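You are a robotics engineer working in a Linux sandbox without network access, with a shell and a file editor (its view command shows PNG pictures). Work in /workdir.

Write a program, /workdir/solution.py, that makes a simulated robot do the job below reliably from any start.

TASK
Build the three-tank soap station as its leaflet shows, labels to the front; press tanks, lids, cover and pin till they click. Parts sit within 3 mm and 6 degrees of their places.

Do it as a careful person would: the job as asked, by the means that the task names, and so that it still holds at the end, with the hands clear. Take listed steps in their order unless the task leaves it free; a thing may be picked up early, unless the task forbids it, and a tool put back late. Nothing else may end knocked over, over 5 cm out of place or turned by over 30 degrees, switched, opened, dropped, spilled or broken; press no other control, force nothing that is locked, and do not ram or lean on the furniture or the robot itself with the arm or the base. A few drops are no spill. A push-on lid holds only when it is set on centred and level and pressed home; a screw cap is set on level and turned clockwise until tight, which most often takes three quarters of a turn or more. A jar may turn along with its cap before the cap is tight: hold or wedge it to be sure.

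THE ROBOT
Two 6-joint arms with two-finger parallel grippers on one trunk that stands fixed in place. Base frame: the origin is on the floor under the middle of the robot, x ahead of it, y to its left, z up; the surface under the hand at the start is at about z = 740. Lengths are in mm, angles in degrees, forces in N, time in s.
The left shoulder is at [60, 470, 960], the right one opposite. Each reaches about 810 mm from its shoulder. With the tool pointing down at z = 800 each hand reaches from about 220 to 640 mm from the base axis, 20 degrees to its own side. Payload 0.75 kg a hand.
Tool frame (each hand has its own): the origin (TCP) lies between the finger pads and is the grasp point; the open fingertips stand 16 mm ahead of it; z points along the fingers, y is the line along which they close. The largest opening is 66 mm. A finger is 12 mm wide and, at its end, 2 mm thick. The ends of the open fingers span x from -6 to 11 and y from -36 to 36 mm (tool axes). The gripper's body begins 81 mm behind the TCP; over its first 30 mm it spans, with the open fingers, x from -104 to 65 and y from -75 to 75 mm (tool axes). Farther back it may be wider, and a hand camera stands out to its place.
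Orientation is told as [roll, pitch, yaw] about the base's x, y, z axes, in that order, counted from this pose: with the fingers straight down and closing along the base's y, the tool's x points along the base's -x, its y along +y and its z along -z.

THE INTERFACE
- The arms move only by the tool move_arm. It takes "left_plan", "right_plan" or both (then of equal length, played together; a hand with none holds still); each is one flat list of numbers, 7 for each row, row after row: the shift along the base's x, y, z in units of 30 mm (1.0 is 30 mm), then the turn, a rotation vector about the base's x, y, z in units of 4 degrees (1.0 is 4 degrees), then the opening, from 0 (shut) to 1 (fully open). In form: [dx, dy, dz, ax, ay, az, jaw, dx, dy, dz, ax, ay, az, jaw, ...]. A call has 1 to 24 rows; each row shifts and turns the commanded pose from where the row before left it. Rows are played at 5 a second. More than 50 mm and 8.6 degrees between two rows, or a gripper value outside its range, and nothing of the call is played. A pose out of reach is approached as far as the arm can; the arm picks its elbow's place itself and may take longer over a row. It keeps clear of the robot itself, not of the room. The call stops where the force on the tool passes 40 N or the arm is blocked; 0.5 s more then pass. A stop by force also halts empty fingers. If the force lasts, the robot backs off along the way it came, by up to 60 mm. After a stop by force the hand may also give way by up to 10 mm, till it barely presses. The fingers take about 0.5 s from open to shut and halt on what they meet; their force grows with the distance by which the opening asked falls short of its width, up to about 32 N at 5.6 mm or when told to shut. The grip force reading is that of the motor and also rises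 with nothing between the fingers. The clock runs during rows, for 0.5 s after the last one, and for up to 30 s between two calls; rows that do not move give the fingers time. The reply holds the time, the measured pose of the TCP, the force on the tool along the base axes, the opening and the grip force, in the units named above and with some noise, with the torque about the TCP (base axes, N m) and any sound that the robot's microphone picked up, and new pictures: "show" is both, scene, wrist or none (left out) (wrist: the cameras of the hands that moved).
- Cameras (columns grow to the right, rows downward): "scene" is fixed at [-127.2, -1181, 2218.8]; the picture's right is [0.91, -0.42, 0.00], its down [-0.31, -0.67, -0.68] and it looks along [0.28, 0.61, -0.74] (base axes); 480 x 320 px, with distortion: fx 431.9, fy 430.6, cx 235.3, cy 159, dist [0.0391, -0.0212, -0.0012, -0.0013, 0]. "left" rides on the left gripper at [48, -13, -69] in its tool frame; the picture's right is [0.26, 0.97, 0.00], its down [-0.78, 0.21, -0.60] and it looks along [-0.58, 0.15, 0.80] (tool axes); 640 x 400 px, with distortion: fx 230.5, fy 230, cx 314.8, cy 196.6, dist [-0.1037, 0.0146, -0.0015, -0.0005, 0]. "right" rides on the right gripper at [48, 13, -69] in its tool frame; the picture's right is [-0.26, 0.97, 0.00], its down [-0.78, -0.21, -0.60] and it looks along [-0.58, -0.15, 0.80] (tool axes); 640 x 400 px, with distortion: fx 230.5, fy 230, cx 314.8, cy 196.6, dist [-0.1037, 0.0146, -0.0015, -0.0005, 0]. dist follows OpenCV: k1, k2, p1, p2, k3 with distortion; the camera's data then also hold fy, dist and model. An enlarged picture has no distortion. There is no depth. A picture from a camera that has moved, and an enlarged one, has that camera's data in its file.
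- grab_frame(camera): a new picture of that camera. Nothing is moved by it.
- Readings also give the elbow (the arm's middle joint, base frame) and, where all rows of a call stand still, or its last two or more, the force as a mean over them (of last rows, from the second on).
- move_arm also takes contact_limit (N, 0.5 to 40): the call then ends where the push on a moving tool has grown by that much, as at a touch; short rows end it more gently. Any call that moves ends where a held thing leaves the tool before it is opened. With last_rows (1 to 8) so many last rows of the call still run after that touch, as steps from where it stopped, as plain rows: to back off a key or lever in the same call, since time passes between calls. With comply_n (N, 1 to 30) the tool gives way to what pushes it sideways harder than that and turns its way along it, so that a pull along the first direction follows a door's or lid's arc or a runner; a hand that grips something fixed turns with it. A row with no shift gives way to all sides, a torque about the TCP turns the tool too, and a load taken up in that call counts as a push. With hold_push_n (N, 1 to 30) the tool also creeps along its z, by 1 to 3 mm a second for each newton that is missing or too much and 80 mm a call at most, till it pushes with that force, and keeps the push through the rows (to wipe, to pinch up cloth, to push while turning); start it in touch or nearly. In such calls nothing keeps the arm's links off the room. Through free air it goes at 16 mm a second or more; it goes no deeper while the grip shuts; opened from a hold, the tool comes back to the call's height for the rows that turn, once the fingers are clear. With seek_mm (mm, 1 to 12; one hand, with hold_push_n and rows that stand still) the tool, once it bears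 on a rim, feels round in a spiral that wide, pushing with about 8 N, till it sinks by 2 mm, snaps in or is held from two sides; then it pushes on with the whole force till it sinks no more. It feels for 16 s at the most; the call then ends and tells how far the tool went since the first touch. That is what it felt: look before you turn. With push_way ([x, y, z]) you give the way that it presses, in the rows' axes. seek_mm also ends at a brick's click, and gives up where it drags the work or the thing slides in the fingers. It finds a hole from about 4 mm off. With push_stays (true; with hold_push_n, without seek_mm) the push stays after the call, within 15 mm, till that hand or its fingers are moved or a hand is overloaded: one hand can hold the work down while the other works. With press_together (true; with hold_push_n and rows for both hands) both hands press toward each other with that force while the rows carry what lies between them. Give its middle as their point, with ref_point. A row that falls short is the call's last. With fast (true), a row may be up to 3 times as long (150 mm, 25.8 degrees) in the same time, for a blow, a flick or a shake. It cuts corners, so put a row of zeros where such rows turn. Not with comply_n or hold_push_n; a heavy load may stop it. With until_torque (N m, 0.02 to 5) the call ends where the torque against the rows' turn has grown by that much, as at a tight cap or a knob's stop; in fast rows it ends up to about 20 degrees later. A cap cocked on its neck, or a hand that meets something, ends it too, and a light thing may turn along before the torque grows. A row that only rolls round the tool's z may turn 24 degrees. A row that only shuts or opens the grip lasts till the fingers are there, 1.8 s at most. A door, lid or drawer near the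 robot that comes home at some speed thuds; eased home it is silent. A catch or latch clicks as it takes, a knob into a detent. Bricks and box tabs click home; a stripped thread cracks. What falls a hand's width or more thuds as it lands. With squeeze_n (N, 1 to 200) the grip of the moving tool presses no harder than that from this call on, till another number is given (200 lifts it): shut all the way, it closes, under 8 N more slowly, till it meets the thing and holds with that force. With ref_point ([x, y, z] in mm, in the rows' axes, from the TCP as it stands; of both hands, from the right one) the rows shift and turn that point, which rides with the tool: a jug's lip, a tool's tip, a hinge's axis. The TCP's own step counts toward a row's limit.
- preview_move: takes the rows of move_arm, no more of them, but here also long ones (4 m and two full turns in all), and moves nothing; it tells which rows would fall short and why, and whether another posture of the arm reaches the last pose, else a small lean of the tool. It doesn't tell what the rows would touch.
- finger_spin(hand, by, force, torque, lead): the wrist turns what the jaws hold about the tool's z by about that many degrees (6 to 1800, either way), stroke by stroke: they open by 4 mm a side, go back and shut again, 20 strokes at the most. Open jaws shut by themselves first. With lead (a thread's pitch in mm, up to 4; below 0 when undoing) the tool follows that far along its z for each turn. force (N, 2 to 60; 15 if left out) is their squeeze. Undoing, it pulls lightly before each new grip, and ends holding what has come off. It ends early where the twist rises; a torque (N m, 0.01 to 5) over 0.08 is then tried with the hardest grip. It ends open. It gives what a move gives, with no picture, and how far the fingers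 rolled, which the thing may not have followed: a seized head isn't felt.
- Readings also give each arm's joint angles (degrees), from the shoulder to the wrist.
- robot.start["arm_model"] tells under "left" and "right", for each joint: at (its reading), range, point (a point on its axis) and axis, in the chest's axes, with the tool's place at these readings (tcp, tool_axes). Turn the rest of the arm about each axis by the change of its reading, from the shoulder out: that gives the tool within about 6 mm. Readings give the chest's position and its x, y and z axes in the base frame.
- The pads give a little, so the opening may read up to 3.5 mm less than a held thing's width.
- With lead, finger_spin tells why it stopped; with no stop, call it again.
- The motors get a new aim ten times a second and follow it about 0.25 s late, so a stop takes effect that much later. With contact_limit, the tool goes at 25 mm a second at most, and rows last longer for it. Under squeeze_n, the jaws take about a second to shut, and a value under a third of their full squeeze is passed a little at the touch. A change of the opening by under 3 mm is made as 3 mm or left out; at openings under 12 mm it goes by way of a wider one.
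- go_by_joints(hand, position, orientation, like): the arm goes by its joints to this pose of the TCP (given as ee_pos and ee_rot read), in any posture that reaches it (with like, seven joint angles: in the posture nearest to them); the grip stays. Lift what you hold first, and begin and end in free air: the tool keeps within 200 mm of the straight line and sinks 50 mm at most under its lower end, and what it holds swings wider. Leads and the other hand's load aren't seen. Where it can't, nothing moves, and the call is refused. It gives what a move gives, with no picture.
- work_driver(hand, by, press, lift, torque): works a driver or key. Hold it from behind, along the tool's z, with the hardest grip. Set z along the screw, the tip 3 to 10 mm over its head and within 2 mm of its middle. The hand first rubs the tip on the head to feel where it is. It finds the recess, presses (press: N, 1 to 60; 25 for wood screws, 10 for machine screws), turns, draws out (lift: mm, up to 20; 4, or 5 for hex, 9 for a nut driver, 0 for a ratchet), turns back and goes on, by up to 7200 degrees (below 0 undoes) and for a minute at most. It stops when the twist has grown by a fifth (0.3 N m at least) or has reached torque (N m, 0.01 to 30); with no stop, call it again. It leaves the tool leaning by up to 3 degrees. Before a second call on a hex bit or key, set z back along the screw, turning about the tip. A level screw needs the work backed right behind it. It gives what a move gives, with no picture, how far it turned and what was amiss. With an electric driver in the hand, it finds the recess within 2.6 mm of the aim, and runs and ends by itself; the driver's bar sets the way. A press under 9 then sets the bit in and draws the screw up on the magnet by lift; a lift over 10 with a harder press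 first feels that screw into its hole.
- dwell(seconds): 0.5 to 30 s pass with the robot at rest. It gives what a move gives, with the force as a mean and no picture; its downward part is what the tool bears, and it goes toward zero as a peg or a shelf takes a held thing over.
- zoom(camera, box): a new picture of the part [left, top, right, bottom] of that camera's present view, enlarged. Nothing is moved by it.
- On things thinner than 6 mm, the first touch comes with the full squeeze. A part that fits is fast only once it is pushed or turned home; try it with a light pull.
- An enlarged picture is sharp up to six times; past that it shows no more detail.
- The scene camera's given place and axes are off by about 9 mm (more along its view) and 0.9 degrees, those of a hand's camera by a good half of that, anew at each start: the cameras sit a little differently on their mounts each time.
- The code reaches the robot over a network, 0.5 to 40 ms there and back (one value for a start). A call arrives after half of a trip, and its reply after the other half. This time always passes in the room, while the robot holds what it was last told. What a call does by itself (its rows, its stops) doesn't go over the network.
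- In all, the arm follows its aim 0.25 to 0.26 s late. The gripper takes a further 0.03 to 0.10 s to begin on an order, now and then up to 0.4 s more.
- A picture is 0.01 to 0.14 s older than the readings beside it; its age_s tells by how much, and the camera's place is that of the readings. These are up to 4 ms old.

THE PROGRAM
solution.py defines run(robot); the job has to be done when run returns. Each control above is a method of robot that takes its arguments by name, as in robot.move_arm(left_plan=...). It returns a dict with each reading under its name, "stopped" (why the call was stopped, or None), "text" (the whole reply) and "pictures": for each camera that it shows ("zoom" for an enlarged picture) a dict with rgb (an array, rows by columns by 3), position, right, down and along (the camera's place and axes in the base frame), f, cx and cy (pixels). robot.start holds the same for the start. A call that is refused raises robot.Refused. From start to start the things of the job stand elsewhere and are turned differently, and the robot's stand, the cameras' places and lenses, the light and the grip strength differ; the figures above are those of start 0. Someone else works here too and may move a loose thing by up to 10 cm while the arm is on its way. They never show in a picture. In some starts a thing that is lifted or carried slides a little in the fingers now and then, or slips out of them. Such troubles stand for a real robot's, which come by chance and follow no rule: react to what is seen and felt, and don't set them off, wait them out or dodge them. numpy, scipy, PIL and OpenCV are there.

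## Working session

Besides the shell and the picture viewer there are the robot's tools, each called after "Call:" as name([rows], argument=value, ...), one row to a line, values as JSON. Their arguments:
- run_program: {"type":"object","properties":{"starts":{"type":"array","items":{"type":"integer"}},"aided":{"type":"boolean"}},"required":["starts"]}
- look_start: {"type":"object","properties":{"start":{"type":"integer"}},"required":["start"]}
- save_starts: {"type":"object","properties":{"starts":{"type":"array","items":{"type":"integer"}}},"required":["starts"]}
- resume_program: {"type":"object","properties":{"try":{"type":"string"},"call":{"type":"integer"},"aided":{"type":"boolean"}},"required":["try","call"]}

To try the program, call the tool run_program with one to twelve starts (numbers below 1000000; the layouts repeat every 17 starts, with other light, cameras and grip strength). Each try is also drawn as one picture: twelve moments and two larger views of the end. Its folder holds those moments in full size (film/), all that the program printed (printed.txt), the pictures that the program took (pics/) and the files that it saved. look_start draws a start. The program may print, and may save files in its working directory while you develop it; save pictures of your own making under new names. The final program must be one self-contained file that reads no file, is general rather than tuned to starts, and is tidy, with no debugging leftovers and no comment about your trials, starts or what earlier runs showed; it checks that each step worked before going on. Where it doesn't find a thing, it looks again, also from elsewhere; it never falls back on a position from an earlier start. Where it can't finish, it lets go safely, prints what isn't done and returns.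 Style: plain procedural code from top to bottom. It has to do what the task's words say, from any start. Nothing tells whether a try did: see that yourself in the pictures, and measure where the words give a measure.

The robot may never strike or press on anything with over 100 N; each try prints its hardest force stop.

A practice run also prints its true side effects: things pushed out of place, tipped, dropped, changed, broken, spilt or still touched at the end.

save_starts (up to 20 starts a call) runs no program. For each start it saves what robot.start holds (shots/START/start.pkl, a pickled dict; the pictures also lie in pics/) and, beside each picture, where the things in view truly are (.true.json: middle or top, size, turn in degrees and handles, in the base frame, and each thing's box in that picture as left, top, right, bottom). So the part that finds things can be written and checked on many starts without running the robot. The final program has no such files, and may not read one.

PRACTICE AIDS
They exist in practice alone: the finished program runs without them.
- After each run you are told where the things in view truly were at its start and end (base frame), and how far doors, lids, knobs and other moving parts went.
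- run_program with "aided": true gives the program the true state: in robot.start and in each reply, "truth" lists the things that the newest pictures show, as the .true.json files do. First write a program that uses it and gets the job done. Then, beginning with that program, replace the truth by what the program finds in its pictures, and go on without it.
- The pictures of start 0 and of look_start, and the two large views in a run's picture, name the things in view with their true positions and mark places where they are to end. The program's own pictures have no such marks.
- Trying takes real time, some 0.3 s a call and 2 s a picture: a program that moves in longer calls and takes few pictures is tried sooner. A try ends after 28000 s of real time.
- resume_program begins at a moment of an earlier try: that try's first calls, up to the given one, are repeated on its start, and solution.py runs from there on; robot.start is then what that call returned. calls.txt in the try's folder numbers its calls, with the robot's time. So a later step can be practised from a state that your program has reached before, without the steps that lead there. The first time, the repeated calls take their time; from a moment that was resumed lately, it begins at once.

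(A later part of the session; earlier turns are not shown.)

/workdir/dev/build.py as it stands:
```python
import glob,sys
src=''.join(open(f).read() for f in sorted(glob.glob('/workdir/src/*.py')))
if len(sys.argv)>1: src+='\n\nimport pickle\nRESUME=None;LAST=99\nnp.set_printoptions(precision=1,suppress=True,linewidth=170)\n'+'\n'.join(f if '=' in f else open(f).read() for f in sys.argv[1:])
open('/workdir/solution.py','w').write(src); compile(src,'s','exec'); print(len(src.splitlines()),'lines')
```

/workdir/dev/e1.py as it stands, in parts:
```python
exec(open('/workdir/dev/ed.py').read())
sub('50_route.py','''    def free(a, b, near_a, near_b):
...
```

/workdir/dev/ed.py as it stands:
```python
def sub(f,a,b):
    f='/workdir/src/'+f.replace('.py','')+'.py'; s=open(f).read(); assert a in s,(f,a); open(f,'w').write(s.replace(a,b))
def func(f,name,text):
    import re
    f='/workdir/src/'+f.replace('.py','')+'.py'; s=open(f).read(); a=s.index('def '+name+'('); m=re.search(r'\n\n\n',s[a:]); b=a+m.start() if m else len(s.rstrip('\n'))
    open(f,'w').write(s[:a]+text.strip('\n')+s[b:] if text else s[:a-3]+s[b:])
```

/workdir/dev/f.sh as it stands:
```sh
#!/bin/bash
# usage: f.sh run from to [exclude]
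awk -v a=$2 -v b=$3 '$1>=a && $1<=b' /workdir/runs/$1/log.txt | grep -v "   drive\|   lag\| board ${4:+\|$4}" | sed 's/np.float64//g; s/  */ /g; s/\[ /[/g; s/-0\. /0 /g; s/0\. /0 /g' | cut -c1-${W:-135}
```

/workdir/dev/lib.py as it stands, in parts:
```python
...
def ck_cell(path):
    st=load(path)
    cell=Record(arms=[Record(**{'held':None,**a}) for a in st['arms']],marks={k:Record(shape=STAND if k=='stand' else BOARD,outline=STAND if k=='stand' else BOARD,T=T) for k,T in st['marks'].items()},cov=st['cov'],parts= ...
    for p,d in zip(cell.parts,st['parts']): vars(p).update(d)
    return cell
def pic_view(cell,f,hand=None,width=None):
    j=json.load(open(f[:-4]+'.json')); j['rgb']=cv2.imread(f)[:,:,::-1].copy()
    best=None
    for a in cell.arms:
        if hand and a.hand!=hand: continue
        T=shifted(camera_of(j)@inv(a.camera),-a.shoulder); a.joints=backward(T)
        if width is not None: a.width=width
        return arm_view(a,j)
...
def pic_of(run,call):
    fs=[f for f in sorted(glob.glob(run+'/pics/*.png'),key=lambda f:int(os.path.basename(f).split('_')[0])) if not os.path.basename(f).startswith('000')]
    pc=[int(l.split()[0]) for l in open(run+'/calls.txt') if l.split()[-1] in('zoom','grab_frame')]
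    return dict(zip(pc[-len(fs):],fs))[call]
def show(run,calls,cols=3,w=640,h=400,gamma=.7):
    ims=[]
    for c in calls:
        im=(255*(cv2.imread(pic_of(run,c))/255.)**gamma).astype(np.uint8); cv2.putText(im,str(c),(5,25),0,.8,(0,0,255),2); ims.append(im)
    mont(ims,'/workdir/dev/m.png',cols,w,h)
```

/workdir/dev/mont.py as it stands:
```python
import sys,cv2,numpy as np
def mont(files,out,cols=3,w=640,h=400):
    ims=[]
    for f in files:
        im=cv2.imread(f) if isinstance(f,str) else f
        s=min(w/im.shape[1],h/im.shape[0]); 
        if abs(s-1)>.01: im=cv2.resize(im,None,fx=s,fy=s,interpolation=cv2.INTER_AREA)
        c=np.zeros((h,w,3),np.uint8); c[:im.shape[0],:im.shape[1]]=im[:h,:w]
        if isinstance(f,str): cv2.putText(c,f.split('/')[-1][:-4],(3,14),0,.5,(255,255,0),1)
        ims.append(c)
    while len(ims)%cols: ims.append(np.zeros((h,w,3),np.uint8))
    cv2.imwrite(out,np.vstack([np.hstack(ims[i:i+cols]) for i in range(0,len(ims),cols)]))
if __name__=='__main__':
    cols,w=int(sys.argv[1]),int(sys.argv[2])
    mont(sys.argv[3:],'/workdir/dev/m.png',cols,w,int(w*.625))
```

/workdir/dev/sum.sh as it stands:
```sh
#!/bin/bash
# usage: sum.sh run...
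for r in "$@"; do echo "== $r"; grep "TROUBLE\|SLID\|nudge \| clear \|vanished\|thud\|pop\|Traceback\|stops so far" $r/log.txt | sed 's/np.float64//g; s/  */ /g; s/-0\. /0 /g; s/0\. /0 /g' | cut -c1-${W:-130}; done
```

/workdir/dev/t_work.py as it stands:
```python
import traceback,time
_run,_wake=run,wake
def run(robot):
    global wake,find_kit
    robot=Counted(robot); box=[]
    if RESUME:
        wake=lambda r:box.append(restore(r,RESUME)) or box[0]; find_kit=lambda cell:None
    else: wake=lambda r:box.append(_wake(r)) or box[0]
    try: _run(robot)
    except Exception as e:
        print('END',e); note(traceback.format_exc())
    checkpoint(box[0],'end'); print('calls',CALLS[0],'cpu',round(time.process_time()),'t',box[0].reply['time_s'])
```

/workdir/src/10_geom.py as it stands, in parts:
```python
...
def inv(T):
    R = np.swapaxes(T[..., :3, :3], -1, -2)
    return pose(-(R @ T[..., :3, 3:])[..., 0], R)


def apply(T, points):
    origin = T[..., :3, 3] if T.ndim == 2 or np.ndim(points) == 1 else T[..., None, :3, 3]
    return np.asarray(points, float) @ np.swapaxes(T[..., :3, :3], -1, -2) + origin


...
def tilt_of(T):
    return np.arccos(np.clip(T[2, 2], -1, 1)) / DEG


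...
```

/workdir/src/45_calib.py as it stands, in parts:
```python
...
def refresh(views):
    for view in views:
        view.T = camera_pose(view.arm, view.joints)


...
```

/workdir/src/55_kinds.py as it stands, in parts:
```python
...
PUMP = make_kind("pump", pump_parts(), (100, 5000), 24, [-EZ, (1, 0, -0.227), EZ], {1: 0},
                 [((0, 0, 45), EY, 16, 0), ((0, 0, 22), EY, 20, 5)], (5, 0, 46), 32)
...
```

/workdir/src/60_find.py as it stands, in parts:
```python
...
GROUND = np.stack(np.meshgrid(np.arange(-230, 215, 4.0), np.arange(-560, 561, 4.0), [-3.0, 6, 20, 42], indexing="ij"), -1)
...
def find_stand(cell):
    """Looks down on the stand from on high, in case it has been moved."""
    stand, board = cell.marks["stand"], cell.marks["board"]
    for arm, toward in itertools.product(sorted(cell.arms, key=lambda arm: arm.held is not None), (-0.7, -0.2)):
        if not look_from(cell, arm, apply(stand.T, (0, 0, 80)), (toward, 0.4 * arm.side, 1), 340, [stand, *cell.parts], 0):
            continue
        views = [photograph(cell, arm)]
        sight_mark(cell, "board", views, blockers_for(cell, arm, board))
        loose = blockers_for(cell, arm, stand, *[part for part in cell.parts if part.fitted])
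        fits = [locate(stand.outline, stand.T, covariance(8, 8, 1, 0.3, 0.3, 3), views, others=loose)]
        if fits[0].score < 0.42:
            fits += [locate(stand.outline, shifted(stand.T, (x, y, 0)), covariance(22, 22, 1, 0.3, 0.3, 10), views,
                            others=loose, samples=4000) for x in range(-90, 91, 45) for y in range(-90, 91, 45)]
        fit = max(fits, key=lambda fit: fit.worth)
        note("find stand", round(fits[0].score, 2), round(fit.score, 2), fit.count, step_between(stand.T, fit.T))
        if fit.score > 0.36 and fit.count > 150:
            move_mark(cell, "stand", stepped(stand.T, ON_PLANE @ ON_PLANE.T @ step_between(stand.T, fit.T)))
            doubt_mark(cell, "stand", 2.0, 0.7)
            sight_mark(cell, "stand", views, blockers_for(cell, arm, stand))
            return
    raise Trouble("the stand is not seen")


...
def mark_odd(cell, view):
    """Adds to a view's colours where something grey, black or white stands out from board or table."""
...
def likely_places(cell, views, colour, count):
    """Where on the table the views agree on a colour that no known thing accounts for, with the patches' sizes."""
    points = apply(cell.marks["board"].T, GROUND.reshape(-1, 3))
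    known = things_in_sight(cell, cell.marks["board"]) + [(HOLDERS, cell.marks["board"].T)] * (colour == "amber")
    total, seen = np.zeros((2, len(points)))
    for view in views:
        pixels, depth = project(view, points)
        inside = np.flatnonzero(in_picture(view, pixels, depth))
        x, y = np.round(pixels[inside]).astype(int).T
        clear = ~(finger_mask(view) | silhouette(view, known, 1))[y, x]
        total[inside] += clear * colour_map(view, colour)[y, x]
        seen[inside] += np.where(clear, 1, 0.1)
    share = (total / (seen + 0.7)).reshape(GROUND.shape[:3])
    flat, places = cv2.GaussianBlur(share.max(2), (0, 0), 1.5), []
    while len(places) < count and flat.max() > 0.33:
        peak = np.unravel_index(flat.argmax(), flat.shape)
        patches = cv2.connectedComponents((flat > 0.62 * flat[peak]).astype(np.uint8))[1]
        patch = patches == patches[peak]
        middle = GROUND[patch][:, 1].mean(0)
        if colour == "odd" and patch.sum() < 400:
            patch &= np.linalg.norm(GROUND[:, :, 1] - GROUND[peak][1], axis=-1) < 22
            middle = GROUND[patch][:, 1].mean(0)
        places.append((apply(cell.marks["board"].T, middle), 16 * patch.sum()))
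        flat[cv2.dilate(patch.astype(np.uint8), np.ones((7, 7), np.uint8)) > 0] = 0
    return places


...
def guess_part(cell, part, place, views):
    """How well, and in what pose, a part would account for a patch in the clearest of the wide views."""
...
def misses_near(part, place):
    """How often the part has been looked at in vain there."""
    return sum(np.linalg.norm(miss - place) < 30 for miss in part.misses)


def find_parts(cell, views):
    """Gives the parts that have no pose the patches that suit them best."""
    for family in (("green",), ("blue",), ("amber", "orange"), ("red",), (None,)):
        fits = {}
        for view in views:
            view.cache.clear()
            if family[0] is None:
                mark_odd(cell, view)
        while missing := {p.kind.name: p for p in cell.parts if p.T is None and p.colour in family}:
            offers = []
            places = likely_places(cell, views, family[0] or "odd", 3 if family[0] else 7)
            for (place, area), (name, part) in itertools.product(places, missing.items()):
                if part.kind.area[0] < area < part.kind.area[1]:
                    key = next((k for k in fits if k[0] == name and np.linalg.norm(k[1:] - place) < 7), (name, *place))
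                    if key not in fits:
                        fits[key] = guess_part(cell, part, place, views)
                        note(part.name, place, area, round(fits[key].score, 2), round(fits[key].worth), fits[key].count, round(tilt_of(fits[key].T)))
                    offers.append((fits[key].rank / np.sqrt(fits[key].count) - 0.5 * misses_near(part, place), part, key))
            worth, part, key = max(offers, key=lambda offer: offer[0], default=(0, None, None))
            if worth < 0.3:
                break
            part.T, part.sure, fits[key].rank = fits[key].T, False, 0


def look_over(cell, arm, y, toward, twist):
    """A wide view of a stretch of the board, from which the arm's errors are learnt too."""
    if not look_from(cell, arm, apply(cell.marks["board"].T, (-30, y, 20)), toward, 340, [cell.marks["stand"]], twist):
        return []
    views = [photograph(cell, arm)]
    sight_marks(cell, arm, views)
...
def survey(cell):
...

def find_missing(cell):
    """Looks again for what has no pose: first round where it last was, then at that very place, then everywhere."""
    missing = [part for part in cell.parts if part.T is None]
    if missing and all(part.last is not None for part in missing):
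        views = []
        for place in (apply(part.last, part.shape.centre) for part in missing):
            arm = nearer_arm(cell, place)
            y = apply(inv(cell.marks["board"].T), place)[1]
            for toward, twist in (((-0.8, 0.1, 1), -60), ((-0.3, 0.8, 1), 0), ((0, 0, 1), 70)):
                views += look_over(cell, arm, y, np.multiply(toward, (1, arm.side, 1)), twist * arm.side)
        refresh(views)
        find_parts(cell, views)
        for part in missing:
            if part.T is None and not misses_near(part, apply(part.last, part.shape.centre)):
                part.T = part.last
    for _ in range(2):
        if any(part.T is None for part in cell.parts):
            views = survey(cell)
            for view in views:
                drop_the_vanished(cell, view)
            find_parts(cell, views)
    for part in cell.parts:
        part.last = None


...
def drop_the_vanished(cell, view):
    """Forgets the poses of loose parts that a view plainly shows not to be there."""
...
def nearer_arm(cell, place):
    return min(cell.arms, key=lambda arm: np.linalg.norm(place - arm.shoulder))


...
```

```bash
cd /workdir && export OMP_NUM_THREADS=1 OPENBLAS_NUM_THREADS=1 && W=130 dev/f.sh 033_start36 561 640 " stand \|push [0-9]\|fingers" | head -12; awk '$1>=462 && $1<=511 && $NF=="grab_frame" {printf "%s ",$1}' runs/033_start36/calls.txt; python3 -c "
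exec(open('dev/lib.py').read())
cs=[int(l.split()[0]) for l in open('runs/033_start36/calls.txt') if l.split()[-1]=='grab_frame' and 462<int(l.split()[0])<=511]
show('runs/033_start36',cs[6:],3,560,350)"
```

```text
568 inspect blue push plate 2 0.48 123 123 11 1
568 plan blue push plate [('left', (44.0), 140, 90), ('right', (44.0), 120, 0)]
574 take blue push plate 0.54 161 [-1. 0.4 -1.1 0.2 -0.3 0.2]
574 truth blue push plate [-2. -1.2 -1.1] tilt 0.4 0 yaw 0.1 off [-7.6 2.4 0 ]
576 at grip [0.1 0.4 -0.1 0.4 -0.1 0 ]
577 width 43.2 44.0
580 load blue push plate 0.47 161 [0.4 0.3 0.2 -0.1 0.6 -0.1] 0.47 [0.5 0.4 0.3 -0.3 0.8 -0.2] 
580 truth blue push plate [-1.5 -1.4 -1.1] tilt 0.5 1 yaw -0.1 off [-7.6 2.4 0 ]
584 load blue push plate 0.53 161 [0.3 0 0.3 -0.1 0.2 0.1] 0.53 [0.3 0.1 0.4 -0.4 0.2 0.2] 
584 truth blue push plate [0.8 -1.3 0.1] tilt 89.8 89 yaw -0.6 off [-7.6 2.4 0 ]
586 put [-0.3 0.1 0.2 0 -0.2 0.1]
590 plan blue push plate [('right', (44.0), 120, 0)]
462 467 471 474 478 482 486 491 495 498 502 506 511 
```

View /workdir/dev/m.png

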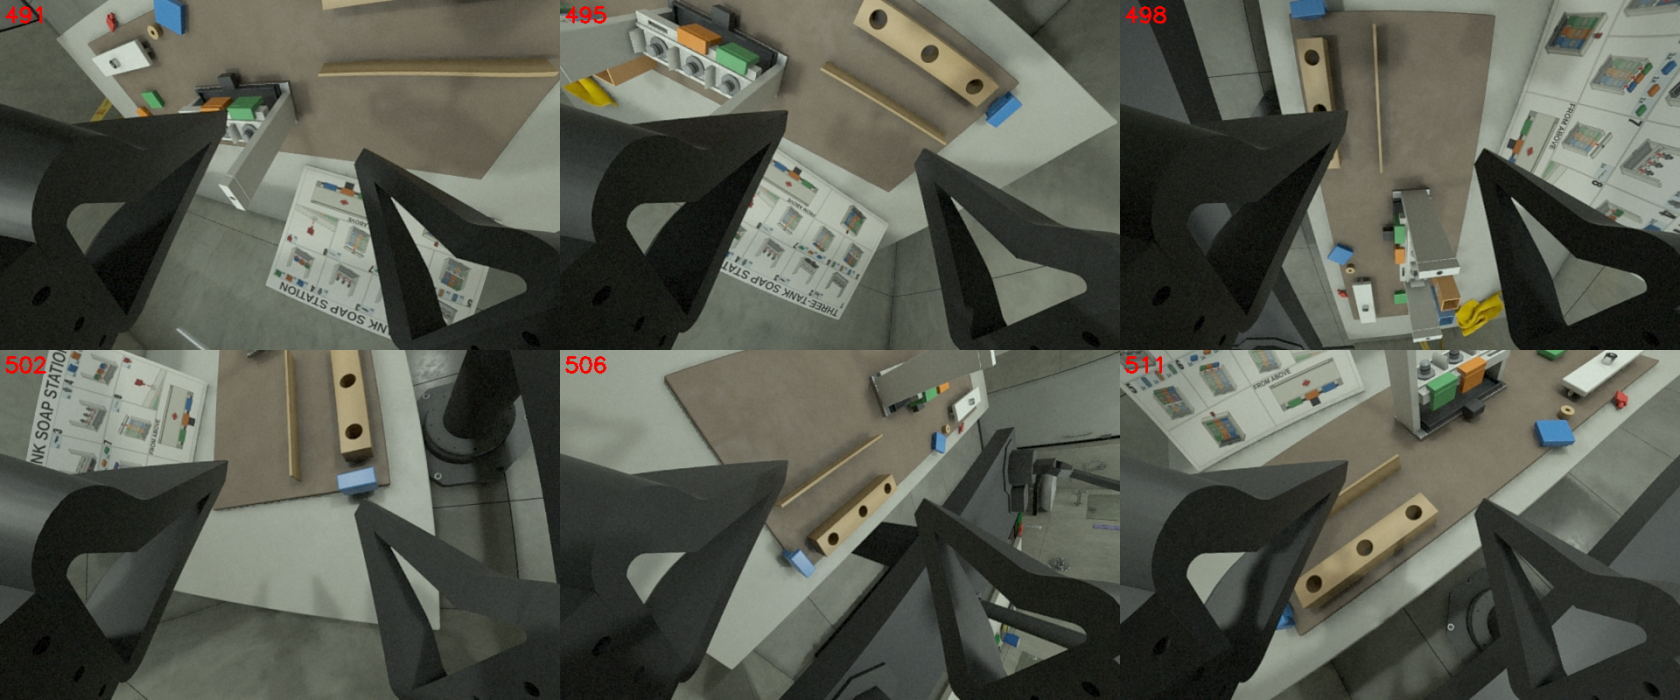

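```bash
cd /workdir && export OMP_NUM_THREADS=1 OPENBLAS_NUM_THREADS=1 && python3 - <<'E'
exec(open('/workdir/dev/ed.py').read())
sub('60_find','if fit.score > 0.36 and fit.count > 150:','if fit.worth > 0.05 * fit.count + 25:')
sub('60_find','''        places.append((apply(cell.marks["board"].T, middle), 16 * patch.sum()))
        flat[cv2''','''        aside = np.linalg.norm(middle - GROUND[peak][1]) > 15
        places += [(apply(cell.marks["board"].T, spot), 16 * patch.sum()) for spot in [middle] + [GROUND[peak][1]] * int(aside)]
        count += aside
        flat[cv2''')
func('60_find','find_parts','''def find_parts(cell, views):
    """Gives the parts that have no pose the patches that suit them best.
    Returns the likeliest places of those that stay without."""
    leads = []
    refresh(views)
    for family in (("green",), ("blue",), ("amber", "orange"), ("red",), (None,)):
        fits = {}
        for view in views:
            view.cache.clear()
            if family[0] is None:
                mark_odd(cell, view)
        while missing := {p.kind.name: p for p in cell.parts if p.T is None and p.colour in family}:
            offers = []
            places = likely_places(cell, views, family[0] or "odd", 3 if family[0] else 7)
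            for (place, area), (name, part) in itertools.product(places, missing.items()):
                if part.kind.area[0] < area < 2 * part.kind.area[1]:
                    key = next((k for k in fits if k[0] == name and np.linalg.norm(k[1:] - place) < 7), (name, *place))
                    if key not in fits:
                        fits[key] = guess_part(cell, part, place, views)
                        note(part.name, place, area, round(fits[key].score, 2), round(fits[key].worth), fits[key].count, round(tilt_of(fits[key].T)))
                    offers.append((fits[key].rank / np.sqrt(fits[key].count) - 0.5 * misses_near(part, place), part, key))
            offers.sort(key=lambda offer: -offer[0])
            if not offers or offers[0][0] < 0.3:
                leads += [np.array(key[1:]) for _, _, key in offers[:3]]
                break
            _, part, key = offers[0]
            part.T, part.sure, fits[key].rank = fits[key].T, False, 0
    return leads
'''.replace('< 2 * part.kind.area[1]','< part.kind.area[1]'))
func('60_find','find_missing','''def look_round(cell, places):
    """Wide views, from three sides, of the stretches of the board where these places are."""
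    views, covered = [], []
    for place in places:
        arm, y = nearer_arm(cell, place), apply(inv(cell.marks["board"].T), place)[1]
        if all(abs(y - other) > 50 for other in covered):
            covered.append(y)
            for toward, twist in (((-0.8, 0.1, 1), -60), ((-0.3, 0.8, 1), 0), ((0, 0, 1), 70)):
                views += look_over(cell, arm, y, np.multiply(toward, (1, arm.side, 1)), twist * arm.side)
    return views


def find_missing(cell):
    """Looks again for what has no pose: first round where it last was, then at that very place,
    then everywhere, and then more closely wherever something might be it."""
    missing = [part for part in cell.parts if part.T is None]
    if missing and all(part.last is not None for part in missing):
        find_parts(cell, look_round(cell, [apply(part.last, part.shape.centre) for part in missing]))
        for part in missing:
            if part.T is None and not misses_near(part, apply(part.last, part.shape.centre)):
                part.T = part.last
    for _ in range(2):
        if any(part.T is None for part in cell.parts):
            views = survey(cell)
            for view in views:
                drop_the_vanished(cell, view)
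            if leads := find_parts(cell, views):
                find_parts(cell, views + look_round(cell, leads))
    for part in cell.parts:
        part.last = None
''')
E
cat > dev/t_survey.py <<'E'
exec(open('/workdir/dev/lib.py').read())
def survey_of(run):
    """cell with the calibration of the first checkpoint, and the views of the first survey"""
    cell=ck_cell(sorted(glob.glob(run+'/ck_*'))[0]); hands={}
    for l in open(run+'/log.txt'):
        w=l.split()
        if w[1]=='board' : hands[int(w[0])]=w[2]
        if w[1] in('green','soap','CHECKPOINT'): break
    return cell,[pic_view(cell,pic_of(run,c),h,66.) for c,h in hands.items()]
if __name__=='__main__':
  for run in sys.argv[1:]:
    cell,views=survey_of(run); ref=[(p.name,p.kind,None if p.T is None else apply(p.T,p.shape.centre)) for p in cell.parts]
    for p in cell.parts: p.T=None
    note=lambda *a:None; t=time.time()
    leads=find_parts(cell,views); out=[]
    for p in cell.parts:
        if p.T is None: out.append(p.name+' MISSING'); continue
        c=apply(p.T,p.shape.centre); ds=[np.linalg.norm(c-r) for n,k,r in ref if r is not None and (n==p.name or k is PUMP is p.kind)]
        if not ds or min(ds)>8: out.append('%s %s'%(p.name,c.round()))
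    print(run,len(views),round(time.time()-t),out,[l.round() for l in leads])
E
(python3 dev/t_survey.py runs/033_start{31,33,34} runs/029_start{27,28} & python3 dev/t_survey.py runs/033_start{36,35,37} runs/029_start{29,30,32}; wait)
```

```text
runs/033_start31 12 40 [] []
runs/033_start33 12 42 ['soap tank [ 591. -424.  797.]'] []
runs/033_start34 12 41 [] []
runs/029_start27 12 45 [] []
runs/029_start28 12 40 [] []
runs/033_start36 12 44 ['blue push plate [339. 367. 767.]'] []
runs/033_start35 12 43 [] []
runs/033_start37 12 39 [] []
runs/029_start29 12 44 [] []
runs/029_start30 12 52 [] []
runs/029_start32 12 40 [] []
```

```bash
cd /workdir && python3 dev/build.py dev/dbg.py dev/t_work.py && df -h /workdir | tail -1 && du -sh runs
```

```text
2545 lines
/dev/vda        252G  6.0G   76G   8% /
4.2G	runs
```

Call:
run_program(starts=[38,39,40,41,42,43,44,45], aided=true)

```text
start 38: the program ran to its end; ended at 1711 s after 1104 calls; force stops 1, the hardest at 40 N; side effects: none; picture: runs/034_start38/film.png
truly, at the start (base frame, mm): drip pan middle [559.0, 140.0, 758.0], turned -90.0 degrees; pump unit middle [345.0, 205.0, 778.0], turned -90.0 degrees; green push plate middle [472.0, 36.0, 760.0], turned 126.0 degrees; pump unit middle [345.0, 130.0, 778.0], turned -90.0 degrees; orange push plate middle [474.0, 168.0, 768.0], turned 82.0 degrees; pump unit middle [407.0, 138.0, 776.0], turned -59.0 degrees; blue push plate middle [401.0, 289.0, 750.0], turned 75.0 degrees; soap tank middle [590.0, -520.0, 799.0], turned -90.0 degrees; soap lid middle [475.0, -430.0, 758.0], turned -90.0 degrees; lotion tank middle [575.0, -315.0, 773.0], turned -58.0 degrees; lotion lid middle [468.0, -500.0, 758.0], turned 12.0 degrees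; gel tank middle [590.0, -430.0, 799.0], turned -90.0 degrees; gel lid middle [299.0, -148.0, 755.0], turned 100.0 degrees; top cover middle [370.0, -456.0, 772.0], turned -78.0 degrees; lock pin middle [375.0, -209.0, 756.0], turned 45.0 degrees; tank stand middle [495.0, -150.0, 850.0], turned -90.0 degrees
truly, at the end (base frame, mm): drip pan middle [480.0, -150.0, 768.0], turned -90.0 degrees; green push plate middle [463.0, -90.0, 818.0], turned -90.0 degrees; orange push plate middle [463.0, -150.0, 818.0], turned -90.0 degrees; blue push plate middle [463.0, -210.0, 818.0], turned -90.0 degrees; soap tank middle [500.0, -90.0, 881.0], turned -90.0 degrees; soap lid middle [500.0, -90.0, 933.0], turned -90.0 degrees; lotion tank middle [500.0, -150.0, 881.0], turned -89.0 degrees; lotion lid middle [500.0, -150.0, 933.0], turned -90.0 degrees; gel tank middle [500.0, -210.0, 881.0], turned -90.0 degrees; gel lid middle [500.0, -210.0, 933.0], turned 90.0 degrees; top cover middle [500.0, -150.0, 956.0], turned -90.0 degrees
the right arm stopped: stopped in row 2 (right hand): the force on the tool passed its limit at 40 N (the readings are from after the stop); the commanded pose is now the measured one
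the lock pin is not seen in the hand
The soap station is built.
calls 1104 cpu 232 t 1711.0

start 39: the program ran to its end; ended at 1630 s after 1067 calls; force stops 0; side effects: none; picture: runs/034_start39/film.png
truly, at the start (base frame, mm): drip pan middle [559.0, 240.0, 758.0], turned -90.0 degrees; pump unit middle [396.0, 251.0, 776.0], turned -96.0 degrees; green push plate middle [469.0, 154.0, 768.0], turned -69.0 degrees; pump unit middle [345.0, 230.0, 778.0], turned -90.0 degrees; orange push plate middle [472.0, 265.0, 768.0], turned -87.0 degrees; pump unit middle [403.0, 334.0, 776.0], turned 24.0 degrees; blue push plate middle [392.0, 153.0, 768.0], turned 121.0 degrees; soap tank middle [605.0, -464.0, 773.0], turned 34.0 degrees; soap lid middle [504.0, -328.0, 758.0], turned 160.0 degrees; lotion tank middle [613.0, -243.0, 773.0], turned -36.0 degrees; lotion lid middle [531.0, -421.0, 758.0], turned 89.0 degrees; gel tank middle [590.0, -330.0, 799.0], turned -90.0 degrees; gel lid middle [369.0, -36.0, 758.0], turned -93.0 degrees; top cover middle [365.0, -330.0, 772.0], turned -90.0 degrees; lock pin middle [372.0, 65.0, 756.0], turned -59.0 degrees; tank stand middle [495.0, -50.0, 850.0], turned -90.0 degrees
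truly, at the end (base frame, mm): drip pan middle [481.0, -50.0, 768.0], turned -90.0 degrees; green push plate middle [464.0, 11.0, 818.0], turned -90.0 degrees; orange push plate middle [464.0, -49.0, 818.0], turned -90.0 degrees; blue push plate middle [464.0, -109.0, 818.0], turned -90.0 degrees; soap tank middle [501.0, 11.0, 881.0], turned -90.0 degrees; soap lid middle [501.0, 11.0, 933.0], turned -90.0 degrees; lotion tank middle [501.0, -49.0, 881.0], turned -90.0 degrees; lotion lid middle [501.0, -49.0, 933.0], turned 90.0 degrees; gel tank middle [501.0, -109.0, 881.0], turned -91.0 degrees; gel lid middle [501.0, -109.0, 933.0], turned -90.0 degrees; top cover middle [501.0, -49.0, 956.0], turned -90.0 degrees; lock pin middle [501.0, -49.0, 981.0], turned 89.0 degrees
something has been moved
The soap station is built.
calls 1067 cpu 208 t 1630.2

start 40: the program ran to its end; ended at 1715 s after 1090 calls; force stops 1, the hardest at 40 N; side effects: none; picture: runs/034_start40/film.png
truly, at the start (base frame, mm): drip pan middle [473.0, 187.0, 758.0], turned 89.0 degrees; pump unit middle [295.0, 255.0, 778.0], turned -90.0 degrees; green push plate middle [408.0, 54.0, 768.0], turned -104.0 degrees; pump unit middle [295.0, 180.0, 778.0], turned -90.0 degrees; orange push plate middle [383.0, 260.0, 772.0], turned -90.0 degrees; pump unit middle [354.0, 126.0, 776.0], turned -156.0 degrees; blue push plate middle [486.0, 372.0, 750.0], turned -22.0 degrees; soap tank middle [546.0, -520.0, 773.0], turned 67.0 degrees; soap lid middle [441.0, -398.0, 758.0], turned -118.0 degrees; lotion tank middle [540.0, -290.0, 799.0], turned -90.0 degrees; lotion lid middle [445.0, -487.0, 758.0], turned 34.0 degrees; gel tank middle [540.0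, -380.0, 799.0], turned -90.0 degrees; gel lid middle [305.0, -107.0, 758.0], turned -65.0 degrees; top cover middle [315.0, -380.0, 772.0], turned -90.0 degrees; lock pin middle [425.0, -306.0, 756.0], turned -50.0 degrees; tank stand middle [445.0, -100.0, 850.0], turned -90.0 degrees
truly, at the end (base frame, mm): drip pan middle [430.0, -100.0, 768.0], turned -90.0 degrees; green push plate middle [413.0, -41.0, 818.0], turned -90.0 degrees; orange push plate middle [413.0, -101.0, 818.0], turned -90.0 degrees; blue push plate middle [413.0, -160.0, 818.0], turned -90.0 degrees; soap tank middle [450.0, -41.0, 881.0], turned -90.0 degrees; soap lid middle [450.0, -41.0, 934.0], turned 90.0 degrees; lotion tank middle [450.0, -101.0, 881.0], turned -90.0 degrees; gel tank middle [450.0, -161.0, 881.0], turned -90.0 degrees; gel lid middle [450.0, -161.0, 933.0], turned 90.0 degrees; top cover middle [450.0, -101.0, 956.0], turned 90.0 degrees; lock pin middle [450.0, -101.0, 981.0], turned 90.0 degrees
the orange push plate does not lie as it did
the right arm stopped: stopped in row 2 (right hand): the force on the tool passed its limit at 40 N (the readings are from after the stop); the commanded pose is now the measured one
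The soap station is built.
calls 1090 cpu 214 t 1715.2

start 41: the program ran to its end; ended at 1623 s after 1080 calls; force stops 1, the hardest at 40 N; side effects: none; picture: runs/034_start41/film.png
truly, at the start (base frame, mm): drip pan middle [516.0, 358.0, 758.0], turned -83.0 degrees; pump unit middle [384.0, 296.0, 776.0], turned -19.0 degrees; green push plate middle [461.0, 121.0, 769.0], turned 24.0 degrees; pump unit middle [384.0, 244.0, 776.0], turned -117.0 degrees; orange push plate middle [433.0, 310.0, 772.0], turned -90.0 degrees; pump unit middle [512.0, 185.0, 776.0], turned 21.0 degrees; blue push plate middle [627.0, 215.0, 768.0], turned -64.0 degrees; soap tank middle [590.0, -420.0, 799.0], turned -90.0 degrees; soap lid middle [524.0, -344.0, 758.0], turned 173.0 degrees; lotion tank middle [577.0, -246.0, 773.0], turned 20.0 degrees; lotion lid middle [449.0, -332.0, 758.0], turned -70.0 degrees; gel tank middle [590.0, -330.0, 799.0], turned -90.0 degrees; gel lid middle [385.0, -102.0, 758.0], turned 168.0 degrees; top cover middle [365.0, -330.0, 772.0], turned -90.0 degrees; lock pin middle [413.0, -219.0, 756.0], turned 89.0 degrees; tank stand middle [495.0, -50.0, 850.0], turned -90.0 degrees
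truly, at the end (base frame, mm): drip pan middle [479.0, -49.0, 768.0], turned -90.0 degrees; green push plate middle [463.0, 11.0, 818.0], turned -90.0 degrees; orange push plate middle [463.0, -49.0, 818.0], turned -90.0 degrees; blue push plate middle [463.0, -109.0, 818.0], turned -90.0 degrees; soap tank middle [500.0, 10.0, 881.0], turned -90.0 degrees; soap lid middle [500.0, 10.0, 933.0], turned -90.0 degrees; lotion tank middle [500.0, -50.0, 881.0], turned -90.0 degrees; lotion lid middle [500.0, -50.0, 933.0], turned 90.0 degrees; gel tank middle [500.0, -110.0, 881.0], turned -90.0 degrees; gel lid middle [500.0, -110.0, 933.0], turned -90.0 degrees; top cover middle [500.0, -50.0, 956.0], turned 90.0 degrees; lock pin middle [500.0, -50.0, 981.0], turned 91.0 degrees
the right arm stopped: stopped in row 1 (right hand): the force on the tool passed its limit at 40 N (the readings are from after the stop); the commanded pose is now the measured one
The soap station is built.
calls 1080 cpu 203 t 1623.4

start 42: the program ran to its end; ended at 1511 s after 1003 calls; force stops 1, the hardest at 46 N; side effects: none; picture: runs/034_start42/film.png
truly, at the start (base frame, mm): drip pan middle [509.0, 290.0, 758.0], turned -90.0 degrees; pump unit middle [295.0, 355.0, 778.0], turned -90.0 degrees; green push plate middle [423.0, 184.0, 760.0], turned 124.0 degrees; pump unit middle [295.0, 280.0, 778.0], turned -90.0 degrees; orange push plate middle [415.0, 368.0, 768.0], turned 129.0 degrees; pump unit middle [419.0, 279.0, 776.0], turned 82.0 degrees; blue push plate middle [445.0, 424.0, 758.0], turned -174.0 degrees; soap tank middle [540.0, -370.0, 799.0], turned -90.0 degrees; soap lid middle [425.0, -280.0, 758.0], turned -90.0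 degrees; lotion tank middle [540.0, -190.0, 799.0], turned -90.0 degrees; lotion lid middle [413.0, -388.0, 758.0], turned -64.0 degrees; gel tank middle [540.0, -280.0, 799.0], turned -90.0 degrees; gel lid middle [288.0, -64.0, 758.0], turned 49.0 degrees; top cover middle [315.0, -280.0, 772.0], turned -90.0 degrees; lock pin middle [446.0, -162.0, 756.0], turned -28.0 degrees; tank stand middle [445.0, 0.0, 850.0], turned -90.0 degrees
truly, at the end (base frame, mm): drip pan middle [430.0, 0.0, 768.0], turned -90.0 degrees; green push plate middle [414.0, 60.0, 818.0], turned -90.0 degrees; orange push plate middle [414.0, 0.0, 818.0], turned -90.0 degrees; blue push plate middle [414.0, -60.0, 818.0], turned -90.0 degrees; soap tank middle [451.0, 60.0, 881.0], turned -90.0 degrees; soap lid middle [451.0, 60.0, 933.0], turned -90.0 degrees; lotion tank middle [451.0, 0.0, 881.0], turned -90.0 degrees; lotion lid middle [451.0, 0.0, 933.0], turned -90.0 degrees; gel tank middle [451.0, -60.0, 881.0], turned -90.0 degrees; gel lid middle [451.0, -60.0, 933.0], turned -90.0 degrees; top cover middle [451.0, 0.0, 956.0], turned 90.0 degrees; lock pin middle [452.0, 0.0, 982.0], turned 91.0 degrees
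the gel tank has been knocked
the stand is not seen where it was
the left arm stopped: stopped in row 3 (left hand): the force on the tool passed its limit at 46 N (the readings are from after the stop); the commanded pose is now the measured one
The soap station is built.
calls 1003 cpu 181 t 1511.2

start 43: the program ran to its end; ended at 1708 s after 1120 calls; force stops 0; side effects: none; picture: runs/034_start43/film.png
truly, at the start (base frame, mm): drip pan middle [609.0, 240.0, 758.0], turned -90.0 degrees; pump unit middle [450.0, 291.0, 776.0], turned 49.0 degrees; green push plate middle [475.0, 101.0, 768.0], turned -15.0 degrees; pump unit middle [395.0, 230.0, 778.0], turned -90.0 degrees; orange push plate middle [515.0, 318.0, 768.0], turned 52.0 degrees; pump unit middle [383.0, 352.0, 776.0], turned -44.0 degrees; blue push plate middle [524.0, 168.0, 768.0], turned 16.0 degrees; soap tank middle [640.0, -420.0, 799.0], turned -90.0 degrees; soap lid middle [525.0, -330.0, 758.0], turned -90.0 degrees; lotion tank middle [624.0, -195.0, 773.0], turned -3.0 degrees; lotion lid middle [559.0, -412.0, 758.0], turned -170.0 degrees; gel tank middle [640.0, -330.0, 799.0], turned -90.0 degrees; gel lid middle [356.0, -344.0, 758.0], turned -101.0 degrees; top cover middle [445.0, -416.0, 768.0], turned -87.0 degrees; lock pin middle [562.0, -182.0, 756.0], turned 172.0 degrees; tank stand middle [545.0, -50.0, 850.0], turned -90.0 degrees
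truly, at the end (base frame, mm): drip pan middle [529.0, -49.0, 768.0], turned -90.0 degrees; green push plate middle [513.0, 10.0, 818.0], turned -90.0 degrees; orange push plate middle [513.0, -51.0, 818.0], turned -90.0 degrees; blue push plate middle [513.0, -111.0, 818.0], turned -90.0 degrees; soap tank middle [550.0, 10.0, 881.0], turned -92.0 degrees; soap lid middle [550.0, 10.0, 933.0], turned -91.0 degrees; lotion tank middle [550.0, -50.0, 881.0], turned -90.0 degrees; lotion lid middle [550.0, -50.0, 933.0], turned 90.0 degrees; gel tank middle [550.0, -110.0, 881.0], turned -90.0 degrees; gel lid middle [550.0, -110.0, 933.0], turned 90.0 degrees; top cover middle [550.0, -50.0, 956.0], turned -90.0 degrees; lock pin middle [550.0, -50.0, 981.0], turned 90.0 degrees
something has been moved
The soap station is built.
calls 1120 cpu 210 t 1707.7

start 44: the program ran to its end; ended at 1496 s after 1009 calls; force stops 1, the hardest at 41 N; side effects: none; picture: runs/034_start44/film.png
truly, at the start (base frame, mm): drip pan middle [570.0, 121.0, 758.0], turned 102.0 degrees; pump unit middle [382.0, 183.0, 776.0], turned -40.0 degrees; green push plate middle [417.0, 7.0, 770.0], turned 18.0 degrees; pump unit middle [345.0, 130.0, 778.0], turned -90.0 degrees; orange push plate middle [466.0, 187.0, 768.0], turned 142.0 degrees; pump unit middle [345.0, 55.0, 778.0], turned -90.0 degrees; blue push plate middle [445.0, 325.0, 750.0], turned 19.0 degrees; soap tank middle [590.0, -520.0, 799.0], turned -90.0 degrees; soap lid middle [489.0, -448.0, 758.0], turned 64.0 degrees; lotion tank middle [590.0, -340.0, 799.0], turned -90.0 degrees; lotion lid middle [475.0, -520.0, 758.0], turned -90.0 degrees; gel tank middle [590.0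, -430.0, 799.0], turned -90.0 degrees; gel lid middle [485.0, -355.0, 758.0], turned -46.0 degrees; top cover middle [365.0, -430.0, 772.0], turned -90.0 degrees; lock pin middle [315.0, -144.0, 756.0], turned -11.0 degrees; tank stand middle [495.0, -150.0, 850.0], turned -90.0 degrees
truly, at the end (base frame, mm): drip pan middle [479.0, -148.0, 768.0], turned -90.0 degrees; green push plate middle [463.0, -89.0, 818.0], turned -90.0 degrees; orange push plate middle [463.0, -149.0, 818.0], turned -90.0 degrees; blue push plate middle [463.0, -209.0, 818.0], turned -90.0 degrees; soap tank middle [500.0, -90.0, 881.0], turned -90.0 degrees; soap lid middle [500.0, -90.0, 933.0], turned 90.0 degrees; lotion tank middle [500.0, -150.0, 881.0], turned -90.0 degrees; lotion lid middle [500.0, -150.0, 933.0], turned -90.0 degrees; gel tank middle [500.0, -210.0, 881.0], turned -90.0 degrees; gel lid middle [500.0, -210.0, 933.0], turned -90.0 degrees; top cover middle [500.0, -150.0, 956.0], turned 90.0 degrees; lock pin middle [500.0, -150.0, 981.0], turned 90.0 degrees
the right arm stopped: stopped in row 2 (right hand): the force on the tool passed its limit at 41 N (the readings are from after the stop); the commanded pose is now the measured one
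The soap station is built.
calls 1009 cpu 176 t 1495.8

start 45: the program ran to its end; ended at 1912 s after 1239 calls; force stops 1, the hardest at 40 N; side effects: none; picture: runs/034_start45/film.png
truly, at the start (base frame, mm): drip pan middle [509.0, 190.0, 758.0], turned -90.0 degrees; pump unit middle [295.0, 255.0, 778.0], turned -90.0 degrees; green push plate middle [457.0, 55.0, 768.0], turned -79.0 degrees; pump unit middle [295.0, 180.0, 778.0], turned -90.0 degrees; orange push plate middle [436.0, 213.0, 768.0], turned -84.0 degrees; pump unit middle [295.0, 105.0, 778.0], turned -90.0 degrees; blue push plate middle [409.0, 370.0, 750.0], turned 18.0 degrees; soap tank middle [524.0, -506.0, 773.0], turned -139.0 degrees; soap lid middle [425.0, -380.0, 758.0], turned -90.0 degrees; lotion tank middle [521.0, -267.0, 773.0], turned -117.0 degrees; lotion lid middle [445.0, -486.0, 758.0], turned 74.0 degrees; gel tank middle [540.0, -380.0, 799.0], turned -90.0 degrees; gel lid middle [358.0, -178.0, 758.0], turned 179.0 degrees; top cover middle [315.0, -380.0, 772.0], turned -90.0 degrees; lock pin middle [299.0, 20.0, 756.0], turned 117.0 degrees; tank stand middle [445.0, -100.0, 850.0], turned -90.0 degrees
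truly, at the end (base frame, mm): drip pan middle [431.0, -97.0, 768.0], turned -90.0 degrees; green push plate middle [415.0, -39.0, 818.0], turned -90.0 degrees; orange push plate middle [415.0, -98.0, 818.0], turned -90.0 degrees; blue push plate middle [415.0, -158.0, 818.0], turned -90.0 degrees; soap tank middle [452.0, -39.0, 881.0], turned -90.0 degrees; soap lid middle [452.0, -39.0, 933.0], turned -90.0 degrees; lotion tank middle [452.0, -99.0, 881.0], turned -90.0 degrees; lotion lid middle [452.0, -99.0, 933.0], turned -90.0 degrees; gel tank middle [452.0, -159.0, 881.0], turned -90.0 degrees; gel lid middle [452.0, -159.0, 933.0], turned -90.0 degrees; top cover middle [452.0, -99.0, 956.0], turned 90.0 degrees; lock pin middle [453.0, -99.0, 981.0], turned 91.0 degrees
the drip pan does not lie as it did
the right arm stopped: stopped in row 2 (right hand): the force on the tool passed its limit at 40 N (the readings are from after the stop); the commanded pose is now the measured one
The soap station is built.
calls 1239 cpu 227 t 1912.1
```

```bash
cd /workdir && grep -A1 "seat lock pin" runs/034_start38/log.txt | cut -c1-150; grep -A1 "seat lotion lid" runs/034_start40/log.txt | cut -c1-150; ls runs/034_start38/film; dev/sum.sh runs/034_* | grep -v "HEARD \['heard: snap'\|SLID" | cut -c1-110; python3 -c "
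exec(open('dev/lib.py').read())
ims=[]
for r in ('runs/034_start38','runs/034_start40'):
    c=[int(l.split()[0]) for l in open(r+'/log.txt') if ' seat lock pin' in l][-1]
    ims+=[cv2.imread(pic_of(r,c-1)),cv2.imread(sorted(glob.glob(r+'/film/*'))[-1])]
mont(ims,'dev/m.png',2,640,400)"
```

```text
1075 seat lock pin 0.39 248 50 [ 0.3 -0.1 -0.5  0.  -0.4  2.1] [-0.3 -0.1  0.2]
1075   truth lock pin [-0.2 -0.2 -0.6] tilt 0.4 1 yaw -3.4 off [-0.1 -2.3  0. ]
898 seat lotion lid 0.48 438 132 [-0.3 -0.  -0.2  0.4 -0.3  0.4] [ 0.1  0.  -0.1]
898   truth lotion lid [-0.2 -0.1 -0.8] tilt 0.5 0 yaw 0.1 off [-0.5 -3.8  0. ]
00_0s.png
01_54s.png
02_96s.png
03_188s.png
04_293s.png
05_409s.png
06_627s.png
07_816s.png
08_1003s.png
09_1238s.png
10_1447s.png
11_1711s.png
== runs/034_start38
443 nudge green push plate left [ 0 49. 0.] 23.26
1005 HEARD ['stops so far: 1, the hardest at 40 N', 'stopped in row 2 (right hand): the force on the tool pass
== runs/034_start39
111 vanished soap pump
111 TROUBLE something has been moved
740 HEARD ['heard: pop'] None
== runs/034_start40
65 clear gel lid False [ 382.4 -341.4 750 ]
72 clear gel lid True [ 382.3 -350.4 750 ]
413 TROUBLE the orange push plate does not lie as it did
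803 HEARD ['heard: pop'] None
889 HEARD ['stops so far: 1, the hardest at 40 N', 'stopped in row 2 (right hand): the force on the tool passe
== runs/034_start41
769 HEARD ['stops so far: 1, the hardest at 40 N', 'stopped in row 1 (right hand): the force on the tool passe
770 TROUBLE the right arm stopped: stopped in row 1 (right hand): the force on the tool passed its limit at 40
== runs/034_start42
514 HEARD ['heard: pop'] None
560 TROUBLE the stand is not seen where it was
755 HEARD ['stops so far: 1, the hardest at 46 N', 'stopped in row 3 (left hand): the force on the tool passed
== runs/034_start43
189 vanished gel pump
189 TROUBLE something has been moved
== runs/034_start44
797 HEARD ['stops so far: 1, the hardest at 41 N', 'stopped in row 2 (right hand): the force on the tool passe
== runs/034_start45
57 clear gel lid False [ 384.2 -317.2 750 ]
65 clear gel lid True [ 384.2 -317.2 750 ]
135 TROUBLE the drip pan does not lie as it did
1058 HEARD ['stops so far: 1, the hardest at 40 N', 'stopped in row 2 (right hand): the force on the tool pass
```

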